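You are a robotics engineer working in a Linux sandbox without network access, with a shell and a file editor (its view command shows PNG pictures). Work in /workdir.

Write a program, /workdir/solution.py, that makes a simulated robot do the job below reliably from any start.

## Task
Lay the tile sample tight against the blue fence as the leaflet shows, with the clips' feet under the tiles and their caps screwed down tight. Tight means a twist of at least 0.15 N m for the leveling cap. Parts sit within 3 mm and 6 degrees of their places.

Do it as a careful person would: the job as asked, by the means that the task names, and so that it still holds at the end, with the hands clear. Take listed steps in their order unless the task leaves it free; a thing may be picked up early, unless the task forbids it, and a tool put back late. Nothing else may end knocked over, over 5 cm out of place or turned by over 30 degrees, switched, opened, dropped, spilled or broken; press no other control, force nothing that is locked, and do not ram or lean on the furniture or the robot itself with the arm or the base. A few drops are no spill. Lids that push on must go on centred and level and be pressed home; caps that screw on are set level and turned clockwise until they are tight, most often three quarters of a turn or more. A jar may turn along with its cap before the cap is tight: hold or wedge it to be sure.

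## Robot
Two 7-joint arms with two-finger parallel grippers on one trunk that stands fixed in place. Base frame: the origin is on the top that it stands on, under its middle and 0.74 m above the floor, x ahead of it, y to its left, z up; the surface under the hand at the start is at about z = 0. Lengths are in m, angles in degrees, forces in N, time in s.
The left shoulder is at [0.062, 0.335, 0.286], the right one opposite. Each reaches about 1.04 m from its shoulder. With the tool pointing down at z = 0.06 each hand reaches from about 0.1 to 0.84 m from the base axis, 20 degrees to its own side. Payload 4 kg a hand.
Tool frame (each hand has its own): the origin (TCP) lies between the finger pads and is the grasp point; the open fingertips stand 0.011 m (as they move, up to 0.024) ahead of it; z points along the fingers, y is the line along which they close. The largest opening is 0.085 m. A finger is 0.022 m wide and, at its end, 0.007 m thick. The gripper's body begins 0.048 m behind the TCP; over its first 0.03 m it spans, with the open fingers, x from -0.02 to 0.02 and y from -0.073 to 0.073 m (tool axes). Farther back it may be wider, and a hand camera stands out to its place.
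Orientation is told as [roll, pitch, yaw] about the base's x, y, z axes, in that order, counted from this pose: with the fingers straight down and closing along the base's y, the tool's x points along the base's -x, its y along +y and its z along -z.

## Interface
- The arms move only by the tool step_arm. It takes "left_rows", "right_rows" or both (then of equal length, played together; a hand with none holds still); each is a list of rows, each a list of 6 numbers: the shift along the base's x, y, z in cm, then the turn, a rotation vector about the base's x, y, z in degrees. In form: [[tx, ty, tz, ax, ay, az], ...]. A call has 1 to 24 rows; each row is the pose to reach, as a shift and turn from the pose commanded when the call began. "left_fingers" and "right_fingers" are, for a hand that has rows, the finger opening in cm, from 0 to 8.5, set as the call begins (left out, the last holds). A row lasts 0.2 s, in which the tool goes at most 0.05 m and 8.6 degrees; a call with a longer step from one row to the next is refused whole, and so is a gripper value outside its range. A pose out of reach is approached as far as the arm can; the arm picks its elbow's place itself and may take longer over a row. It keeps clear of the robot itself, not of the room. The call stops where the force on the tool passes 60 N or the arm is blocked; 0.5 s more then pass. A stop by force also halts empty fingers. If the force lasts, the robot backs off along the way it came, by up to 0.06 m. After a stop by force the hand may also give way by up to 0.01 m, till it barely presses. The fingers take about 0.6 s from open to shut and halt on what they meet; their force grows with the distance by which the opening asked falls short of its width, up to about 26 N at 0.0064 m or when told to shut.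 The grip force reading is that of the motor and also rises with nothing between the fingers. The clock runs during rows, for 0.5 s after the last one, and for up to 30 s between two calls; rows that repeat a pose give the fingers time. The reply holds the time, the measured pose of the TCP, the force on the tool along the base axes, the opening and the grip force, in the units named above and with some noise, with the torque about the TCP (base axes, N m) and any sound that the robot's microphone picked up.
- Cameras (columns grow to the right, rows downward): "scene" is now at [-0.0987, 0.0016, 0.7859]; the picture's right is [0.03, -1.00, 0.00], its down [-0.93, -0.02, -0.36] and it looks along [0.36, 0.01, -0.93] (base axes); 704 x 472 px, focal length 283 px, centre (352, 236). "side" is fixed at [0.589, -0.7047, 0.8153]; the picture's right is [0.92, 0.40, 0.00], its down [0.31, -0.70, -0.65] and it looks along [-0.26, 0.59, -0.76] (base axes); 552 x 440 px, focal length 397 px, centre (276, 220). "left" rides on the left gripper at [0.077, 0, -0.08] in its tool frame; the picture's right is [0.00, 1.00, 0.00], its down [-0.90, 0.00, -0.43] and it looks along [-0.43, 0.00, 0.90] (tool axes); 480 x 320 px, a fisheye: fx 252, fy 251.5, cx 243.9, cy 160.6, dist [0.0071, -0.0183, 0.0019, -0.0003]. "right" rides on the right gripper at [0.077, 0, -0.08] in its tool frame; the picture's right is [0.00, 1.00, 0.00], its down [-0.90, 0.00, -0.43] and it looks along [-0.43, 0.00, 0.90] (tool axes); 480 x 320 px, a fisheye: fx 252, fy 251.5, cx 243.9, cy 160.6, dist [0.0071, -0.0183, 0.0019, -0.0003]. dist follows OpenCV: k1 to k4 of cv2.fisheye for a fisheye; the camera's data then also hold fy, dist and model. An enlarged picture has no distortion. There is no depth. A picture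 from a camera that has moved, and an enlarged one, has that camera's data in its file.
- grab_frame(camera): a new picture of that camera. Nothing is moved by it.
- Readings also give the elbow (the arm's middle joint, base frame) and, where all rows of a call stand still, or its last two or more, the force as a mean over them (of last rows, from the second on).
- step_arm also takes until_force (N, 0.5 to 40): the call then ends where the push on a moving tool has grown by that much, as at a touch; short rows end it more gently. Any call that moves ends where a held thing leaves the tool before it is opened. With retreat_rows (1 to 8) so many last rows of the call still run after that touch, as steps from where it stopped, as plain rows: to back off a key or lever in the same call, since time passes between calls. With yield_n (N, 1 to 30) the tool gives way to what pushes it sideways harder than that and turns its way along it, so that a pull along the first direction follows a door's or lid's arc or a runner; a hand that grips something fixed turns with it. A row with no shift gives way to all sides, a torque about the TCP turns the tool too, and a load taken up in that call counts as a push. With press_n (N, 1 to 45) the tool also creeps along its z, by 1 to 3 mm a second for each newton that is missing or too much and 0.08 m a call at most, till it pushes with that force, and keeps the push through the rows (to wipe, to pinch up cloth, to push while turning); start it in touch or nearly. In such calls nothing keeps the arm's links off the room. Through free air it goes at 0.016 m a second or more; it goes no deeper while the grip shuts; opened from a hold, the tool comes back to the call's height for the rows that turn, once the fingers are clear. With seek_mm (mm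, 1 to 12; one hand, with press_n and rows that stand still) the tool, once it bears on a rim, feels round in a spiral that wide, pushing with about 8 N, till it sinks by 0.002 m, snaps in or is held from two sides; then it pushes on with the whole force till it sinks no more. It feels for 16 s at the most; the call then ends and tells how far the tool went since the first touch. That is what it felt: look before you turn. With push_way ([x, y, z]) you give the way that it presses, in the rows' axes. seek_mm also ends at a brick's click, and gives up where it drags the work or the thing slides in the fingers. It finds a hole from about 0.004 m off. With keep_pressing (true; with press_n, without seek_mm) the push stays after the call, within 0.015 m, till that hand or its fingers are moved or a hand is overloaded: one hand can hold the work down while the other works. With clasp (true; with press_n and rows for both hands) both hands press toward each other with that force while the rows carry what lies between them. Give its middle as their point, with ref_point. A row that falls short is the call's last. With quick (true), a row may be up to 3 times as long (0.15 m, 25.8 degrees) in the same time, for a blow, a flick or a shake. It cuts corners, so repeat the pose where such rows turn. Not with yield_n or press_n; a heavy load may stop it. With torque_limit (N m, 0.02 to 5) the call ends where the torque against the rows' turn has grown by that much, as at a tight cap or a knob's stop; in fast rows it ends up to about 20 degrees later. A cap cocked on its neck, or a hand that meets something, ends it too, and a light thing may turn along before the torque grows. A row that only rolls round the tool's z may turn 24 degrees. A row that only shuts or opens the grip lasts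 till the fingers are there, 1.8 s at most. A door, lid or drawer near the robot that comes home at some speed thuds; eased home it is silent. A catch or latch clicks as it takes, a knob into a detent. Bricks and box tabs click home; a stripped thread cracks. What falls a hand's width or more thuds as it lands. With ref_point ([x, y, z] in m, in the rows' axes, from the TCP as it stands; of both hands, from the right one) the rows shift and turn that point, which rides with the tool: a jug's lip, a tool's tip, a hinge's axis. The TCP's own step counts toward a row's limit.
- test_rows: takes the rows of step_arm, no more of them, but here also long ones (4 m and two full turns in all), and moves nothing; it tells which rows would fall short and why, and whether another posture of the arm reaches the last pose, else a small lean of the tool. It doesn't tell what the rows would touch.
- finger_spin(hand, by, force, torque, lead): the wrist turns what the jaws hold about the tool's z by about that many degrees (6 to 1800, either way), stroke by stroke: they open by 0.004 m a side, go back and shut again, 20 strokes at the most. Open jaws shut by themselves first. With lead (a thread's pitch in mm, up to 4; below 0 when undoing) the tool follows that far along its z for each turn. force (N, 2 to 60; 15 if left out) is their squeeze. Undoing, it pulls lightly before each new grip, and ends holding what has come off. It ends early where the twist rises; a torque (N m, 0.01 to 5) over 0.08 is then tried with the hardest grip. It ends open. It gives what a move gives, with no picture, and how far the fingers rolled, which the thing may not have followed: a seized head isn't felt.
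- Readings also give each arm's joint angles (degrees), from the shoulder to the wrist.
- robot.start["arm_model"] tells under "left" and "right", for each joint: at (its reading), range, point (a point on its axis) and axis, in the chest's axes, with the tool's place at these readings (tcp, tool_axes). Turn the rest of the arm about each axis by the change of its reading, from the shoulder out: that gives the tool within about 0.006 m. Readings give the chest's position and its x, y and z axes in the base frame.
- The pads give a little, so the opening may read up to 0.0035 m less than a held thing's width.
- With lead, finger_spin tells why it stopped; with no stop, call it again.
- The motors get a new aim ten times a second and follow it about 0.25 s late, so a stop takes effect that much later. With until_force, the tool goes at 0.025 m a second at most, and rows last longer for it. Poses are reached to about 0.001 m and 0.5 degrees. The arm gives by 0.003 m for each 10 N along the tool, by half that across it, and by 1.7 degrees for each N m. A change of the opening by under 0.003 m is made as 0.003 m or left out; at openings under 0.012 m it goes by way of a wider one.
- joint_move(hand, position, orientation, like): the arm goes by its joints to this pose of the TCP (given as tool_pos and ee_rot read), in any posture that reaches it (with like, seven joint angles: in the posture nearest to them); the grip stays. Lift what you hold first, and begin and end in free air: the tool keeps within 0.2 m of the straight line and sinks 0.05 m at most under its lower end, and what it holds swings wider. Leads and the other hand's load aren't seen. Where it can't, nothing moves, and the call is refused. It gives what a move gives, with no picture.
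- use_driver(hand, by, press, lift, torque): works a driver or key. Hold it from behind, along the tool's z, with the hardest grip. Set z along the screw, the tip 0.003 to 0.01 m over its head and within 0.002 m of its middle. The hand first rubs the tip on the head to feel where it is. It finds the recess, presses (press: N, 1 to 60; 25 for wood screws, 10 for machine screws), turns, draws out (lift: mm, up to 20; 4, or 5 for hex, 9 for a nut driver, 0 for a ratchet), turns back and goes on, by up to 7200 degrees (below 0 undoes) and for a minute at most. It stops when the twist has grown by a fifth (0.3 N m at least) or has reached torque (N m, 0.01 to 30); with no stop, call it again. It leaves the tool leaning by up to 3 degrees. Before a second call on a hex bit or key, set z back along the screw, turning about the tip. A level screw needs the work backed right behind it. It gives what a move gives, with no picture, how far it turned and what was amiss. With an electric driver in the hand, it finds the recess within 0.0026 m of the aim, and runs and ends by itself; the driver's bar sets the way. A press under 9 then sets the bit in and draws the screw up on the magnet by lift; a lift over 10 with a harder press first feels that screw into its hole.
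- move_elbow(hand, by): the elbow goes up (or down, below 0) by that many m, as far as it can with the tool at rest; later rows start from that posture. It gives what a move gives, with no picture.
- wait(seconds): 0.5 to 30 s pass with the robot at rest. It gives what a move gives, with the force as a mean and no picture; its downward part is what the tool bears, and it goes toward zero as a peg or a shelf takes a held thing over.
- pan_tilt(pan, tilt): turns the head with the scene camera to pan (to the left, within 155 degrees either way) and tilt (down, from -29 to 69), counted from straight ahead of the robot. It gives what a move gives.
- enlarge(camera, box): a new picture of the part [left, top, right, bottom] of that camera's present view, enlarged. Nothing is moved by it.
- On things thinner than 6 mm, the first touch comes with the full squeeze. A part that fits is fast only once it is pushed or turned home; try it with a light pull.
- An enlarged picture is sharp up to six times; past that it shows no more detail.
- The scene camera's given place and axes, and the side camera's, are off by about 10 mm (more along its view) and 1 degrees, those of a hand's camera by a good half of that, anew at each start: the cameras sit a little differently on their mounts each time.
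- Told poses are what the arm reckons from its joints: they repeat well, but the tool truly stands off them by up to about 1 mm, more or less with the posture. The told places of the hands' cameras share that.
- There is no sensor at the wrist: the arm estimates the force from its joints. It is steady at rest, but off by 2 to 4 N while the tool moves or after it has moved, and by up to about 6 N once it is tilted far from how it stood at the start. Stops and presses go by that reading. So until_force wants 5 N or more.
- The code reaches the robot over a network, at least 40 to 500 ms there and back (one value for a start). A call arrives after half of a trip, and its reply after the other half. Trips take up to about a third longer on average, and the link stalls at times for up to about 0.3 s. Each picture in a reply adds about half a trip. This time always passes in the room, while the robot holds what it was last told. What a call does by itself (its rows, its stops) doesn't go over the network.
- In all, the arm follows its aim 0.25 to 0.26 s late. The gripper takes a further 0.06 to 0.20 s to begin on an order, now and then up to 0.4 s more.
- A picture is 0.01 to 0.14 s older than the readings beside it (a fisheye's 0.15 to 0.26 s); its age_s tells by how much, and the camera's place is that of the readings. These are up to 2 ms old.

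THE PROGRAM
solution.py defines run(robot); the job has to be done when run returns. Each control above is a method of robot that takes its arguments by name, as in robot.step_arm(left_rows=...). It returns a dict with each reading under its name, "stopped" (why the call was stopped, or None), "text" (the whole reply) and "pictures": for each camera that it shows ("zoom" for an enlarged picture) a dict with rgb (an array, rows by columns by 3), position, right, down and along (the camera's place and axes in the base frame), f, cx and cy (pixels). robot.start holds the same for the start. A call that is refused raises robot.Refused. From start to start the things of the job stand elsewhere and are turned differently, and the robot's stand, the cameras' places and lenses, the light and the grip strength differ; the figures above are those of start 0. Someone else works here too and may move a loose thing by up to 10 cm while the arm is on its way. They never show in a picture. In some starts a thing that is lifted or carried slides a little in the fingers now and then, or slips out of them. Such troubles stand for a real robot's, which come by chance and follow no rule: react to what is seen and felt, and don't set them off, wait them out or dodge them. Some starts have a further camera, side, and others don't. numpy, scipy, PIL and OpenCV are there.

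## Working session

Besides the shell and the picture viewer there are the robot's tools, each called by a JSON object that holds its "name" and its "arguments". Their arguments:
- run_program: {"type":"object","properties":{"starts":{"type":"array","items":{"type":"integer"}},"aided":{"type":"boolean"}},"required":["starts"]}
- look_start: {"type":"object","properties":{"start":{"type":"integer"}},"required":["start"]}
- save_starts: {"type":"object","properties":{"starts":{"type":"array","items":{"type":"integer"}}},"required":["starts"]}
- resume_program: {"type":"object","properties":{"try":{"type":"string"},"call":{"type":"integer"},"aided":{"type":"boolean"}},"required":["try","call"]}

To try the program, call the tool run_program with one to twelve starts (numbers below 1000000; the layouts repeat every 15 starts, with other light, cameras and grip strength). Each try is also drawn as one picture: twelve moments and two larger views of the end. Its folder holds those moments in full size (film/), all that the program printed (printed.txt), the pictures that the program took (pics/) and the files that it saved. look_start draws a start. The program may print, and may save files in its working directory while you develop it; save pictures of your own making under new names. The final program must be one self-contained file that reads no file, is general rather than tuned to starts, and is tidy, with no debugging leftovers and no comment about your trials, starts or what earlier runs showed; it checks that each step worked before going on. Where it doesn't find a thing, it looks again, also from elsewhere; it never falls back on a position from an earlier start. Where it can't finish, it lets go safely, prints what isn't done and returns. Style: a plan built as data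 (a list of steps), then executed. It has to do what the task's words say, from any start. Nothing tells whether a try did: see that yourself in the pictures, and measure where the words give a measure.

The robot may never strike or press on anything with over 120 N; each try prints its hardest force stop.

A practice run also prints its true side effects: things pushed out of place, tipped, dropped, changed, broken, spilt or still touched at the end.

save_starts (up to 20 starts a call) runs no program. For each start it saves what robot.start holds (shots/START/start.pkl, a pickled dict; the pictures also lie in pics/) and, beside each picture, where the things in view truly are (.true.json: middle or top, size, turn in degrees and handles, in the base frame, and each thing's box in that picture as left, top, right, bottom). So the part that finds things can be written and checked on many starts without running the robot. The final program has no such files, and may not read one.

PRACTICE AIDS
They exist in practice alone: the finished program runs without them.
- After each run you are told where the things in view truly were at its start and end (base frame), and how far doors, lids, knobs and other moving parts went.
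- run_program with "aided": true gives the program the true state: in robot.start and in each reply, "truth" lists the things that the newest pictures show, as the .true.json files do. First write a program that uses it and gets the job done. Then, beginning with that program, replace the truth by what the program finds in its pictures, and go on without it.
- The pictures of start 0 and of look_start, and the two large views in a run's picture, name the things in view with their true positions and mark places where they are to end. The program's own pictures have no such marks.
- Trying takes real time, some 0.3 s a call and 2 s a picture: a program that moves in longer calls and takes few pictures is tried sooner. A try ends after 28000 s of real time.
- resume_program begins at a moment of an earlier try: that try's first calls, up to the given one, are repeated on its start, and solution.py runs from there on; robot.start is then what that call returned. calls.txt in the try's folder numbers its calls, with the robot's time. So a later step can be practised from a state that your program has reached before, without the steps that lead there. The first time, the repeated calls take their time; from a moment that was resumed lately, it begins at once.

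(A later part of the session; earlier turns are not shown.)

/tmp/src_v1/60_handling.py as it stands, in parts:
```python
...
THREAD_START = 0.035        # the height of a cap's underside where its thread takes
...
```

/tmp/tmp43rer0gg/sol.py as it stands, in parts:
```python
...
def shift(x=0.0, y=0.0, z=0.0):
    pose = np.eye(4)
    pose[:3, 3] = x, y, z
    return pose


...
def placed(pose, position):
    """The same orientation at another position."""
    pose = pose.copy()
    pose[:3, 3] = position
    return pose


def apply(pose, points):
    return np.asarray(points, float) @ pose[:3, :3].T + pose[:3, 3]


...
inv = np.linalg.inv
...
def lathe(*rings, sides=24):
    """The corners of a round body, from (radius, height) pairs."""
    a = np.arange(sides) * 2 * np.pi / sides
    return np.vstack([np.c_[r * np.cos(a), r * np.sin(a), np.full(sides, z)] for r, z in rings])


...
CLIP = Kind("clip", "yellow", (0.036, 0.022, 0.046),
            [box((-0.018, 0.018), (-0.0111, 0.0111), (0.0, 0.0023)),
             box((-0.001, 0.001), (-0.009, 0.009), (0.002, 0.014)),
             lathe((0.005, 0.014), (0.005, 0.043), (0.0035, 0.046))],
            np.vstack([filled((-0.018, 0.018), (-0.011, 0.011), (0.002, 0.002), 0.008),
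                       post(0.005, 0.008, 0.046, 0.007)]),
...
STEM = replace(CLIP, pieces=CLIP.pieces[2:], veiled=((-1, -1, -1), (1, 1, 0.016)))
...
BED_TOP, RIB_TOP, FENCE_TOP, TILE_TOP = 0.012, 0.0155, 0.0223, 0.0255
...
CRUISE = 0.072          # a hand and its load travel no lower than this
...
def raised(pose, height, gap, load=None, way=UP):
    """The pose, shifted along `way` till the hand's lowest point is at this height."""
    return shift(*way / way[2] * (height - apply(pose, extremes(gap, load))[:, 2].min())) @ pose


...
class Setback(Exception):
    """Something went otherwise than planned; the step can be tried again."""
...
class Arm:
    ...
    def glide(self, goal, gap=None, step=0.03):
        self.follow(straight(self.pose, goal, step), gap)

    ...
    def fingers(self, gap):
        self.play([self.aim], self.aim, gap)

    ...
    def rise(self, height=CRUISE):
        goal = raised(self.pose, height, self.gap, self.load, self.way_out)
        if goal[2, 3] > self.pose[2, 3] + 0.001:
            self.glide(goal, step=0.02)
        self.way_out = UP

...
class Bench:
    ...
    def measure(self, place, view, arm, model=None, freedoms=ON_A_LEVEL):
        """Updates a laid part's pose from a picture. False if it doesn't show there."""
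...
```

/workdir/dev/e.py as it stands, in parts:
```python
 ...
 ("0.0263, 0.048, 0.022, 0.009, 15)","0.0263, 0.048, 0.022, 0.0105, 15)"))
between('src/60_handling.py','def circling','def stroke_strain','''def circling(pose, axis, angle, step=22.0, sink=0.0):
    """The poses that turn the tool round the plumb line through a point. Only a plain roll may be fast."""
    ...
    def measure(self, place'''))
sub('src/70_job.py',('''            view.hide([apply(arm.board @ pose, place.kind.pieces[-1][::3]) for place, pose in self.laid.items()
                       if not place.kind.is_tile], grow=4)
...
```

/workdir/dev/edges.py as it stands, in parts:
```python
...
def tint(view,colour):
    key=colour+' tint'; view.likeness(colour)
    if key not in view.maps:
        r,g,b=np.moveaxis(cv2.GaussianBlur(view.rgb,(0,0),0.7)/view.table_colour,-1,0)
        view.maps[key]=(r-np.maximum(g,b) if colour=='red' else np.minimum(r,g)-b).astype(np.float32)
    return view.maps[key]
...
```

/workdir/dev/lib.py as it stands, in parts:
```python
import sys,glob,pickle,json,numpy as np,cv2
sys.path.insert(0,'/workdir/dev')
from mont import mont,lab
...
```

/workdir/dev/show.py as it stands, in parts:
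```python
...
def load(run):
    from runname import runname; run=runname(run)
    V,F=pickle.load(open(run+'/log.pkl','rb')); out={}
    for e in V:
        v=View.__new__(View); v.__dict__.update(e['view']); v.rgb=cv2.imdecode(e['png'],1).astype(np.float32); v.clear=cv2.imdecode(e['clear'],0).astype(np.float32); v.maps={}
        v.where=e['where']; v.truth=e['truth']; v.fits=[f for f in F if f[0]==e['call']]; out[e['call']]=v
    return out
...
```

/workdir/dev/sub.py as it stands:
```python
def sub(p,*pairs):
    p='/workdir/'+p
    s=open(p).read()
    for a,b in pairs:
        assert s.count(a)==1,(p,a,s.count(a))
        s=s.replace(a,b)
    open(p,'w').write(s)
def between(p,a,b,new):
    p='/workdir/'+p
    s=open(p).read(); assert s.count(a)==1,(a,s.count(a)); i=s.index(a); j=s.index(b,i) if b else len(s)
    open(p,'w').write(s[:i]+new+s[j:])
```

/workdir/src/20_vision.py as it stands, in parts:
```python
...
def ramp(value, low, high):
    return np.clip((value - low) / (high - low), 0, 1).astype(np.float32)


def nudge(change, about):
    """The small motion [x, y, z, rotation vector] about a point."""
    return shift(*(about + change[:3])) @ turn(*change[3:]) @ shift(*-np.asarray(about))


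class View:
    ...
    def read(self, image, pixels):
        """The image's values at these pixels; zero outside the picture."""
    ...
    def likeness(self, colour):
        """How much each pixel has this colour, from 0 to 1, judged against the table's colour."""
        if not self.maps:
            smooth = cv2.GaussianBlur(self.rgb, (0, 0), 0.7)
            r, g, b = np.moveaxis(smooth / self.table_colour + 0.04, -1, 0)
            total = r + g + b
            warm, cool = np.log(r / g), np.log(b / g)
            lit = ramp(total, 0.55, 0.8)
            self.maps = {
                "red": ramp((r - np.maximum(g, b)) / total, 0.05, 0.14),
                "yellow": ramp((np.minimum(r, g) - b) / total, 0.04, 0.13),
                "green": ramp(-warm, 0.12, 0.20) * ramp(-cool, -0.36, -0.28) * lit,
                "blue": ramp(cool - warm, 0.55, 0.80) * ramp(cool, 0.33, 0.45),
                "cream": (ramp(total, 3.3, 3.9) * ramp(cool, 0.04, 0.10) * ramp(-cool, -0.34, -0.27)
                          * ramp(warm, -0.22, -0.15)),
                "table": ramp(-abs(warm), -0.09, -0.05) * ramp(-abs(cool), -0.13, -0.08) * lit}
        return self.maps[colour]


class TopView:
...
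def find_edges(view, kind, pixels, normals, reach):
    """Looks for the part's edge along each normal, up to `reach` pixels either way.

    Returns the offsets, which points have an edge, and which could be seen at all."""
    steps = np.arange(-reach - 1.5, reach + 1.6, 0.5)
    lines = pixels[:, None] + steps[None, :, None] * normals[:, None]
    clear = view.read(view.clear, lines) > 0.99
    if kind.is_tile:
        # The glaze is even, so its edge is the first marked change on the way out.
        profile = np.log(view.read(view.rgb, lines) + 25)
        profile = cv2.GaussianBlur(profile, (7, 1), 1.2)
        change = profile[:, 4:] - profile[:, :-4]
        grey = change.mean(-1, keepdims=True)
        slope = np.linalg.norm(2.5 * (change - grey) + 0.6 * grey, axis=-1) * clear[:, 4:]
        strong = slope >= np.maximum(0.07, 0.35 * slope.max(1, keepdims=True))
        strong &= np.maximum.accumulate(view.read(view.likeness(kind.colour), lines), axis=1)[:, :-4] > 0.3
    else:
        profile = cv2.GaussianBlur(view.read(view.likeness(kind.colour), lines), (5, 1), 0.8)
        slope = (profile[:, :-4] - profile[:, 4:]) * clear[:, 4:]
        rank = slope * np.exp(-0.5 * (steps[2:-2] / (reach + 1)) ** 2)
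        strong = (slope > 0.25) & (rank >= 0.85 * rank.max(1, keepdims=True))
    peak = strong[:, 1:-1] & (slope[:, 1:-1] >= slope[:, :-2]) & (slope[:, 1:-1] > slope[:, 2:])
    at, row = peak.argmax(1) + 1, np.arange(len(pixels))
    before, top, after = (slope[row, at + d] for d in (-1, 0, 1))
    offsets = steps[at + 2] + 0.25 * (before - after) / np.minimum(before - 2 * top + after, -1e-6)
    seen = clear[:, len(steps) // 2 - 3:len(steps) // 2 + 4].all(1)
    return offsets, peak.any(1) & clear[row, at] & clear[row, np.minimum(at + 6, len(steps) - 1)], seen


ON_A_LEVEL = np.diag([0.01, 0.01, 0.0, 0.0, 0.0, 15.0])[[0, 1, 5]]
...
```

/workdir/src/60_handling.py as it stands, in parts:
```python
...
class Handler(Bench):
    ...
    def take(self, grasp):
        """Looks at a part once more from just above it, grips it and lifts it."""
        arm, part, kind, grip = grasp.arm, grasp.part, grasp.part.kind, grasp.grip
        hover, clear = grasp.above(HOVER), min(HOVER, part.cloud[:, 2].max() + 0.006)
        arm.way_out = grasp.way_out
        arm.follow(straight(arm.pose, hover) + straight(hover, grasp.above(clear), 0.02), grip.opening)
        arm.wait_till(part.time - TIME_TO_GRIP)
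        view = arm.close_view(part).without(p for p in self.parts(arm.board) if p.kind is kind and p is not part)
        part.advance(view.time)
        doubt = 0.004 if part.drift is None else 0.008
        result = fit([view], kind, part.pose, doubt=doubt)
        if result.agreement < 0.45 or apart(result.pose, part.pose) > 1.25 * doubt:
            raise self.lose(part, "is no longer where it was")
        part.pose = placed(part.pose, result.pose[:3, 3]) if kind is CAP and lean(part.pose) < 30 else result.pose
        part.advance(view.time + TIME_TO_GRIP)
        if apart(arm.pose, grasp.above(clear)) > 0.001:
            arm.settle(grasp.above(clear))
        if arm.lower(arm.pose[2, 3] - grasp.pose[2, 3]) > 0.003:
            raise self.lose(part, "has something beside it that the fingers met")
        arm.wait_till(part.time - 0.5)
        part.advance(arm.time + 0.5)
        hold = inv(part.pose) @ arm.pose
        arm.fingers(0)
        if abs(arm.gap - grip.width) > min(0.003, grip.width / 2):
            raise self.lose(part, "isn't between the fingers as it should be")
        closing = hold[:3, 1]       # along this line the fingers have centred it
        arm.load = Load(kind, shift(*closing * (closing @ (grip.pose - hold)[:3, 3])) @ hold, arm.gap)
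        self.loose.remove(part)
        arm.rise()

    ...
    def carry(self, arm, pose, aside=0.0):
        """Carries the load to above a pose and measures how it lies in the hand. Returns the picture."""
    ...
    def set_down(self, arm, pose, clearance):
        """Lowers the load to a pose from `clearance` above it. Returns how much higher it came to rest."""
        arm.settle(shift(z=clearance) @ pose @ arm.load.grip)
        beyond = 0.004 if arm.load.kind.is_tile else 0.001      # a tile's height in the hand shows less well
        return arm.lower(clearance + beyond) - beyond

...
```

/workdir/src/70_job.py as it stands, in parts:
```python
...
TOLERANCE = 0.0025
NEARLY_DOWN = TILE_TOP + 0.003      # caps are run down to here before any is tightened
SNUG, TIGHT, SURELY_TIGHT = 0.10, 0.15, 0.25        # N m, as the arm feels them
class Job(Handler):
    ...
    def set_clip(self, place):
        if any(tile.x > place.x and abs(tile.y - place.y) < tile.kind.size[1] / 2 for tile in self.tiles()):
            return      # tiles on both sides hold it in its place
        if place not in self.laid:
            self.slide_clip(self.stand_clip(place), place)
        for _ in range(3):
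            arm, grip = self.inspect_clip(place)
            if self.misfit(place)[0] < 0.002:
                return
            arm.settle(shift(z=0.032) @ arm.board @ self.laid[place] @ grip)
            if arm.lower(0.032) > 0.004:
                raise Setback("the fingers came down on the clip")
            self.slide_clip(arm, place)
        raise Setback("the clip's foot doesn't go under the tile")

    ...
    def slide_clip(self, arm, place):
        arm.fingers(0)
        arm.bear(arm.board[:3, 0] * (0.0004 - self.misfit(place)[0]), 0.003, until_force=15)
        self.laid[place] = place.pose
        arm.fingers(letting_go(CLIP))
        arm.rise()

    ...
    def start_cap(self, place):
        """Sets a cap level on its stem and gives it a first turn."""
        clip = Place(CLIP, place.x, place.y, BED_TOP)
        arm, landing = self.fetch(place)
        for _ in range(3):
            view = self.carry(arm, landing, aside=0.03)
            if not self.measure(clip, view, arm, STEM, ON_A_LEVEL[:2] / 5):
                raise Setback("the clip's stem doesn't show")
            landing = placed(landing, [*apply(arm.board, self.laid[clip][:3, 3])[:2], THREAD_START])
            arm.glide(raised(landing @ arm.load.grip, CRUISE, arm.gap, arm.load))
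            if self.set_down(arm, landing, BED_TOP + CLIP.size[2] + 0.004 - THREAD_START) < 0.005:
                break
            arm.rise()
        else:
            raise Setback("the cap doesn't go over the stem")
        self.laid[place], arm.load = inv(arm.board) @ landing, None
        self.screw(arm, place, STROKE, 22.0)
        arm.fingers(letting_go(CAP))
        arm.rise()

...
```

```bash
cd /workdir; cat > /tmp/e2.py <<'EOF'
import sys; sys.path.insert(0,'/workdir/dev')
from sub import sub, between
sub('src/20_vision.py',
('''def nudge(change, about):''','''def core(tint):
    """Blur spreads a strong tint. This is one where it has about half of its strength nearby, or more."""
    return ramp(tint / np.maximum(cv2.dilate(tint, np.ones((5, 5), np.uint8)), 1e-3), 0.2, 0.6)


def nudge(change, about):'''),
('''            total = r + g + b
''','''            total, red, yellow = r + g + b, r - np.maximum(g, b), np.minimum(r, g) - b
'''),
('''                "red": ramp((r - np.maximum(g, b)) / total, 0.05, 0.14),
                "yellow": ramp((np.minimum(r, g) - b) / total, 0.04, 0.13),
''','''                "red": ramp(red / total, 0.05, 0.14),
                "yellow": ramp(yellow / total, 0.04, 0.13),
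'''),
('''-0.13, -0.08) * lit}
''','''-0.13, -0.08) * lit}
            self.maps["sharp red"] = self.maps["red"] * core(red)
            self.maps["sharp yellow"] = self.maps["yellow"] * core(yellow)
'''),
('''cv2.GaussianBlur(view.read(view.likeness(kind.colour), lines), (5, 1), 0.8)''','''cv2.GaussianBlur(view.read(view.likeness("sharp " + kind.colour), lines), (5, 1), 0.8)'''))
sub('src/60_handling.py',
('''        hold = inv(part.pose) @ arm.pose
        arm.fingers(0)
''','''        arm.fingers(0)
        hold = inv(part.pose) @ arm.pose
'''))
between('src/70_job.py','''        for _ in range(3):
            view = self.carry(arm, landing, aside=0.03)''','''        self.laid[place], arm.load = inv(arm.board) @ landing, None''',
'''        for doubt in (0.001, 0.002):
            view = self.carry(arm, landing, aside=0.03)
            if not self.measure(clip, view, arm, STEM, ON_A_LEVEL[:2] / 5):
                raise Setback("the clip's stem doesn't show")
            landing = placed(landing, [*apply(arm.board, self.laid[clip][:3, 3])[:2], THREAD_START])
            arm.glide(raised(landing @ arm.load.grip, CRUISE, arm.gap, arm.load))
            if any(self.set_down(arm, shift(*offset) @ landing, OVER_STEM) < 0.005
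                   for offset in [np.zeros(3), *lathe((doubt, 0.0), sides=5)]):
                break
            arm.rise()
        else:
            raise Setback("the cap doesn't go over the stem")
''')
sub('src/70_job.py',
('''NEARLY_DOWN = TILE_TOP''','''OVER_STEM = BED_TOP + CLIP.size[2] + 0.004 - THREAD_START       # a cap this far above its thread clears the stem
NEARLY_DOWN = TILE_TOP'''))
EOF
cp -r src /tmp/src_v5; ls runs/0{29,33,32}*/log.pkl; R=$(ls runs/0{29,33}*/log.pkl | sed 's/runs.0\([0-9]*\)_start\([0-9]*\).*/\1.\2/' | tr '\n' ' '); python3 dev/regress.py cap $R > /tmp/a1.txt;  python3 dev/regress.py clip $R >> /tmp/a1.txt; python3 /tmp/e2.py; python3 dev/regress.py cap $R > /tmp/a2.txt; python3 dev/regress.py clip $R >> /tmp/a2.txt; cat /tmp/a1.txt; echo; cat /tmp/a2.txt
```

```text
runs/029_start12/log.pkl
runs/029_start2/log.pkl
runs/029_start3/log.pkl
runs/029_start5/log.pkl
runs/029_start6/log.pkl
runs/032_start11/log.pkl
runs/032_start13/log.pkl
runs/032_start14/log.pkl
runs/033_start0/log.pkl
runs/033_start10/log.pkl
runs/033_start11/log.pkl
runs/033_start13/log.pkl
runs/033_start4/log.pkl
29.12 469 as_view cap FALSE 5.8 was 0.94 now 1.00 sight 1.00
29.12 469 as_view cap FALSE 5.9 was 0.95 now 1.00 sight 1.00
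29.12 469 as_view cap FALSE 5.3 was 0.95 now 1.00 sight 1.00
29.12 480 take cap FALSE 5.2 was 0.61 now 0.61 sight 1.00
29.12 498 as_view cap ok 1.5 was 0.87 now 0.66 sight 1.00
29.2 430 as_view cap FALSE 7.9 was 0.90 now 1.00 sight 1.00
29.2 430 as_view cap FALSE 7.8 was 0.90 now 0.99 sight 1.00
29.2 430 as_view cap FALSE 7.2 was 0.90 now 1.00 sight 1.00
29.2 462 as_view cap ok 0.8 was 0.86 now 0.65 sight 1.00
('as_view', 'cap', np.False_) 17 good 0.47 [0.27 0.29 0.32 0.5  1.  ]
('as_view', 'cap', np.True_) 132 good 0.83 [0.3  0.4  0.71 0.91 1.  ]
('carry', 'cap', np.True_) 54 good 0.69 [0.66 0.81 0.94 0.98 1.  ]
('look', 'cap', np.False_) 1 good 1.00 [0.79 0.79 0.79 0.79 0.79]
('look', 'cap', np.True_) 102 good 1.00 [0.62 0.67 0.79 0.88 1.  ]
('overview', 'cap', np.True_) 46 good 1.00 [0.88 0.89 0.98 1.   1.  ]
('reach_cap', 'cap', np.True_) 20 good 1.00 [0.84 0.86 0.93 0.95 1.  ]
('set_clip', 'cap', np.True_) 13 good 1.00 [0.78 0.83 0.89 0.97 1.  ]
('take', 'cap', np.False_) 2 good 0.50 [0.48 0.48 0.51 0.54 0.6 ]
('take', 'cap', np.True_) 31 good 1.00 [0.75 0.81 0.89 0.93 1.  ]
29.2 171 as_view clip ok 0.6 was 0.34 now 0.23 sight 1.00
29.2 171 as_view clip ok 0.4 was 0.34 now 0.22 sight 1.00
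29.3 149 set_clip clip ok 2.5 was 0.59 now 0.28 sight 1.00
29.3 159 set_clip clip ok 1.3 was 0.33 now 0.15 sight 1.00
29.3 159 set_clip clip ok 1.3 was 0.33 now 0.20 sight 1.00
29.3 301 set_clip clip ok 1.3 was 0.29 now 0.18 sight 1.00
33.0 337 as_view clip ok 0.6 was 0.35 now 0.23 sight 1.00
33.0 337 as_view clip ok 0.7 was 0.33 now 0.22 sight 1.00
33.0 337 as_view clip ok 0.5 was 0.88 now 0.28 sight 1.00
33.0 376 as_view clip ok 0.9 was 0.92 now 0.54 sight 1.00
33.0 414 as_view clip ok 2.2 was 0.30 now 0.19 sight 1.00
33.10 216 as_view clip ok 1.8 was 0.33 now 0.12 sight 1.00
33.10 216 as_view clip ok 1.6 was 0.47 now 0.24 sight 1.00
33.10 216 as_view clip ok 1.8 was 0.33 now 0.12 sight 1.00
33.10 216 as_view clip ok 1.6 was 0.47 now 0.24 sight 1.00
33.10 218 as_view clip ok 1.4 was 0.77 now 0.66 sight 1.00
33.10 246 as_view clip ok 2.8 was 0.36 now 0.24 sight 1.00
33.10 513 set_clip clip ok 3.3 was 0.33 now 0.22 sight 1.00
33.10 513 set_clip clip ok 1.1 was 0.42 now 0.25 sight 1.00
33.10 513 set_clip clip ok 0.4 was 0.32 now 0.21 sight 1.00
33.11 315 as_view clip ok 1.1 was 0.29 now 0.17 sight 1.00
33.11 350 as_view clip FALSE 10.6 was 0.68 now 0.68 sight 0.45
33.11 353 as_view clip FALSE 6.6 was 0.89 now 0.86 sight 1.00
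33.11 390 as_view clip FALSE 4.0 was 0.62 now 0.62 sight 1.00
33.13 152 as_view clip ok 0.8 was 0.86 now 0.69 sight 1.00
33.13 184 as_view clip ok 0.7 was 0.31 now 0.17 sight 1.00
33.4 249 as_view clip ok 3.7 was 0.75 now 0.16 sight 1.00
33.4 249 as_view clip ok 3.7 was 0.75 now 0.16 sight 1.00
('as_view', 'clip', np.False_) 2121 good 0.00 [0.   0.04 0.09 0.14 0.34]
('as_view', 'clip', np.True_) 532 good 0.63 [0.   0.09 0.34 0.7  0.98]
('carry', 'clip', np.True_) 148 good 0.64 [0.   0.82 0.9  0.96 1.  ]
('look', 'clip', np.True_) 264 good 1.00 [0.6  0.69 0.84 0.92 0.99]
('overview', 'clip', np.True_) 120 good 1.00 [0.6  0.61 0.78 0.87 1.  ]
('set_clip', 'clip', np.False_) 101 good 0.03 [0.   0.   0.1  0.17 0.45]
('set_clip', 'clip', np.True_) 89 good 0.89 [0.15 0.22 0.92 0.96 1.  ]
('take', 'clip', np.True_) 76 good 1.00 [0.68 0.78 0.91 0.99 1.  ]

29.12 469 as_view cap FALSE 6.0 was 0.94 now 1.00 sight 1.00
29.12 469 as_view cap FALSE 6.1 was 0.95 now 1.00 sight 1.00
29.12 469 as_view cap FALSE 5.6 was 0.95 now 1.00 sight 1.00
29.12 498 as_view cap ok 1.3 was 0.87 now 0.64 sight 1.00
29.2 430 as_view cap FALSE 7.9 was 0.90 now 1.00 sight 1.00
29.2 430 as_view cap FALSE 8.0 was 0.90 now 1.00 sight 1.00
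29.2 430 as_view cap FALSE 7.1 was 0.90 now 1.00 sight 1.00
33.0 334 as_view cap ok 0.2 was 1.00 now 0.60 sight 0.58
('as_view', 'cap', np.False_) 17 good 0.47 [0.28 0.29 0.34 0.52 1.  ]
('as_view', 'cap', np.True_) 132 good 0.83 [0.29 0.4  0.84 0.98 1.  ]
('carry', 'cap', np.True_) 54 good 0.69 [0.66 0.81 0.94 0.98 1.  ]
('look', 'cap', np.False_) 1 good 1.00 [0.78 0.78 0.78 0.78 0.78]
('look', 'cap', np.True_) 102 good 0.99 [0.61 0.87 0.93 0.96 1.  ]
('overview', 'cap', np.True_) 46 good 1.00 [0.85 0.87 0.98 1.   1.  ]
('reach_cap', 'cap', np.True_) 20 good 1.00 [0.84 0.88 0.95 0.98 1.  ]
('set_clip', 'cap', np.True_) 13 good 1.00 [0.93 0.94 0.96 0.99 1.  ]
('take', 'cap', np.False_) 2 good 0.00 [0.47 0.47 0.49 0.51 0.56]
('take', 'cap', np.True_) 31 good 1.00 [0.69 0.82 0.93 0.96 1.  ]
29.2 171 as_view clip ok 3.4 was 0.34 now 0.22 sight 1.00
29.2 171 as_view clip ok 0.2 was 0.34 now 0.20 sight 1.00
29.3 139 set_clip clip ok 1.2 was 0.33 now 0.20 sight 1.00
29.3 149 set_clip clip ok 0.5 was 0.31 now 0.21 sight 1.00
29.3 149 set_clip clip ok 2.6 was 0.59 now 0.28 sight 1.00
29.3 159 set_clip clip ok 1.5 was 0.33 now 0.19 sight 1.00
29.3 159 set_clip clip ok 1.6 was 0.33 now 0.20 sight 1.00
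29.3 301 set_clip clip ok 1.1 was 0.29 now 0.18 sight 1.00
33.0 337 as_view clip ok 3.9 was 0.12 now 0.00 sight 0.00
33.0 337 as_view clip ok 1.7 was 0.35 now 0.23 sight 1.00
33.0 337 as_view clip ok 0.6 was 0.33 now 0.22 sight 1.00
33.0 337 as_view clip ok 0.9 was 0.88 now 0.28 sight 1.00
33.0 337 as_view clip ok 3.9 was 0.12 now 0.00 sight 0.00
33.0 376 as_view clip ok 1.6 was 0.92 now 0.52 sight 1.00
33.0 402 carry clip ok 0.9 was 0.93 now 0.70 sight 0.61
33.0 414 as_view clip ok 1.7 was 0.30 now 0.17 sight 1.00
33.10 197 as_view clip ok 1.5 was 0.44 now 0.17 sight 1.00
33.10 213 as_view clip ok 2.3 was 0.73 now 0.55 sight 0.80
33.10 216 as_view clip ok 2.7 was 0.30 now 0.10 sight 1.00
33.10 216 as_view clip ok 4.0 was 0.47 now 0.25 sight 1.00
33.10 216 as_view clip ok 2.7 was 0.30 now 0.10 sight 1.00
33.10 216 as_view clip ok 4.0 was 0.47 now 0.25 sight 1.00
33.10 246 as_view clip ok 2.1 was 0.33 now 0.22 sight 1.00
33.10 246 as_view clip ok 2.9 was 0.36 now 0.22 sight 1.00
33.10 246 as_view clip ok 2.3 was 0.35 now 0.22 sight 1.00
33.10 513 set_clip clip ok 1.2 was 0.32 now 0.22 sight 1.00
33.10 554 carry clip FALSE 4.5 was 0.94 now 0.93 sight 0.58
33.11 315 as_view clip ok 0.9 was 0.29 now 0.17 sight 1.00
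33.11 315 as_view clip ok 1.5 was 0.33 now 0.15 sight 1.00
33.11 350 as_view clip FALSE 10.5 was 0.68 now 0.76 sight 0.45
33.11 353 as_view clip ok 3.5 was 0.88 now 0.70 sight 1.00
33.11 353 as_view clip FALSE 6.8 was 0.89 now 0.65 sight 1.00
33.13 184 as_view clip ok 1.8 was 0.32 now 0.21 sight 1.00
33.13 184 as_view clip ok 0.4 was 0.31 now 0.18 sight 1.00
33.4 281 as_view clip ok 0.9 was 0.31 now 0.19 sight 1.00
33.4 281 as_view clip ok 3.2 was 0.45 now 0.30 sight 1.00
('as_view', 'clip', np.False_) 2140 good 0.01 [0.   0.04 0.09 0.14 0.34]
('as_view', 'clip', np.True_) 513 good 0.65 [0.   0.14 0.36 0.87 1.  ]
('carry', 'clip', np.False_) 1 good 1.00 [0.93 0.93 0.93 0.93 0.93]
('carry', 'clip', np.True_) 147 good 0.64 [0.   0.76 0.88 0.95 1.  ]
('look', 'clip', np.False_) 1 good 0.00 [0.39 0.39 0.39 0.39 0.39]
('look', 'clip', np.True_) 263 good 0.99 [0.53 0.88 0.93 0.95 0.98]
('overview', 'clip', np.False_) 1 good 0.00 [0.57 0.57 0.57 0.57 0.57]
('overview', 'clip', np.True_) 119 good 0.92 [0.5  0.57 0.77 0.86 1.  ]
('set_clip', 'clip', np.False_) 101 good 0.03 [0.   0.03 0.11 0.17 0.4 ]
('set_clip', 'clip', np.True_) 89 good 0.90 [0.18 0.21 0.95 1.   1.  ]
('take', 'clip', np.True_) 76 good 1.00 [0.7  0.78 0.96 0.99 1.  ]
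```

```bash
cd /workdir; ls; wc -l src/*.py; cat build.sh
```

```text
build.sh
dev
pics
runs
shots
solution.py
src
start0
v
   285 src/10_geometry.py
   546 src/20_vision.py
   274 src/30_room.py
   175 src/40_arm.py
   322 src/50_bench.py
   426 src/60_handling.py
   298 src/70_job.py
    79 src/80_run.py
  2405 total
#!/bin/bash
# build.sh final | [INJECT="{'cap':2}"] build.sh [resume_run|- call|- [stop_step]]
cd /workdir
cat src/*.py > solution.py
if [ "$1" != final ]; then
  cat dev/wrap.py >> solution.py
  if [ -n "$1" ] && [ "$1" != - ]; then sed -i "s/^RESUME = None/RESUME = ('$1', $2)/" solution.py; grep "^===== .* call $2 " runs/$1/trace.txt; fi
  if [ -n "$3" ]; then sed -i "s/^STOP_AT = None/STOP_AT = $3/" solution.py; fi
  if [ -n "$INJECT" ]; then sed -i "s/^INJECT = None/INJECT = $INJECT/" solution.py; fi
fi
python3 -c "import ast;ast.parse(open('solution.py').read())"
```

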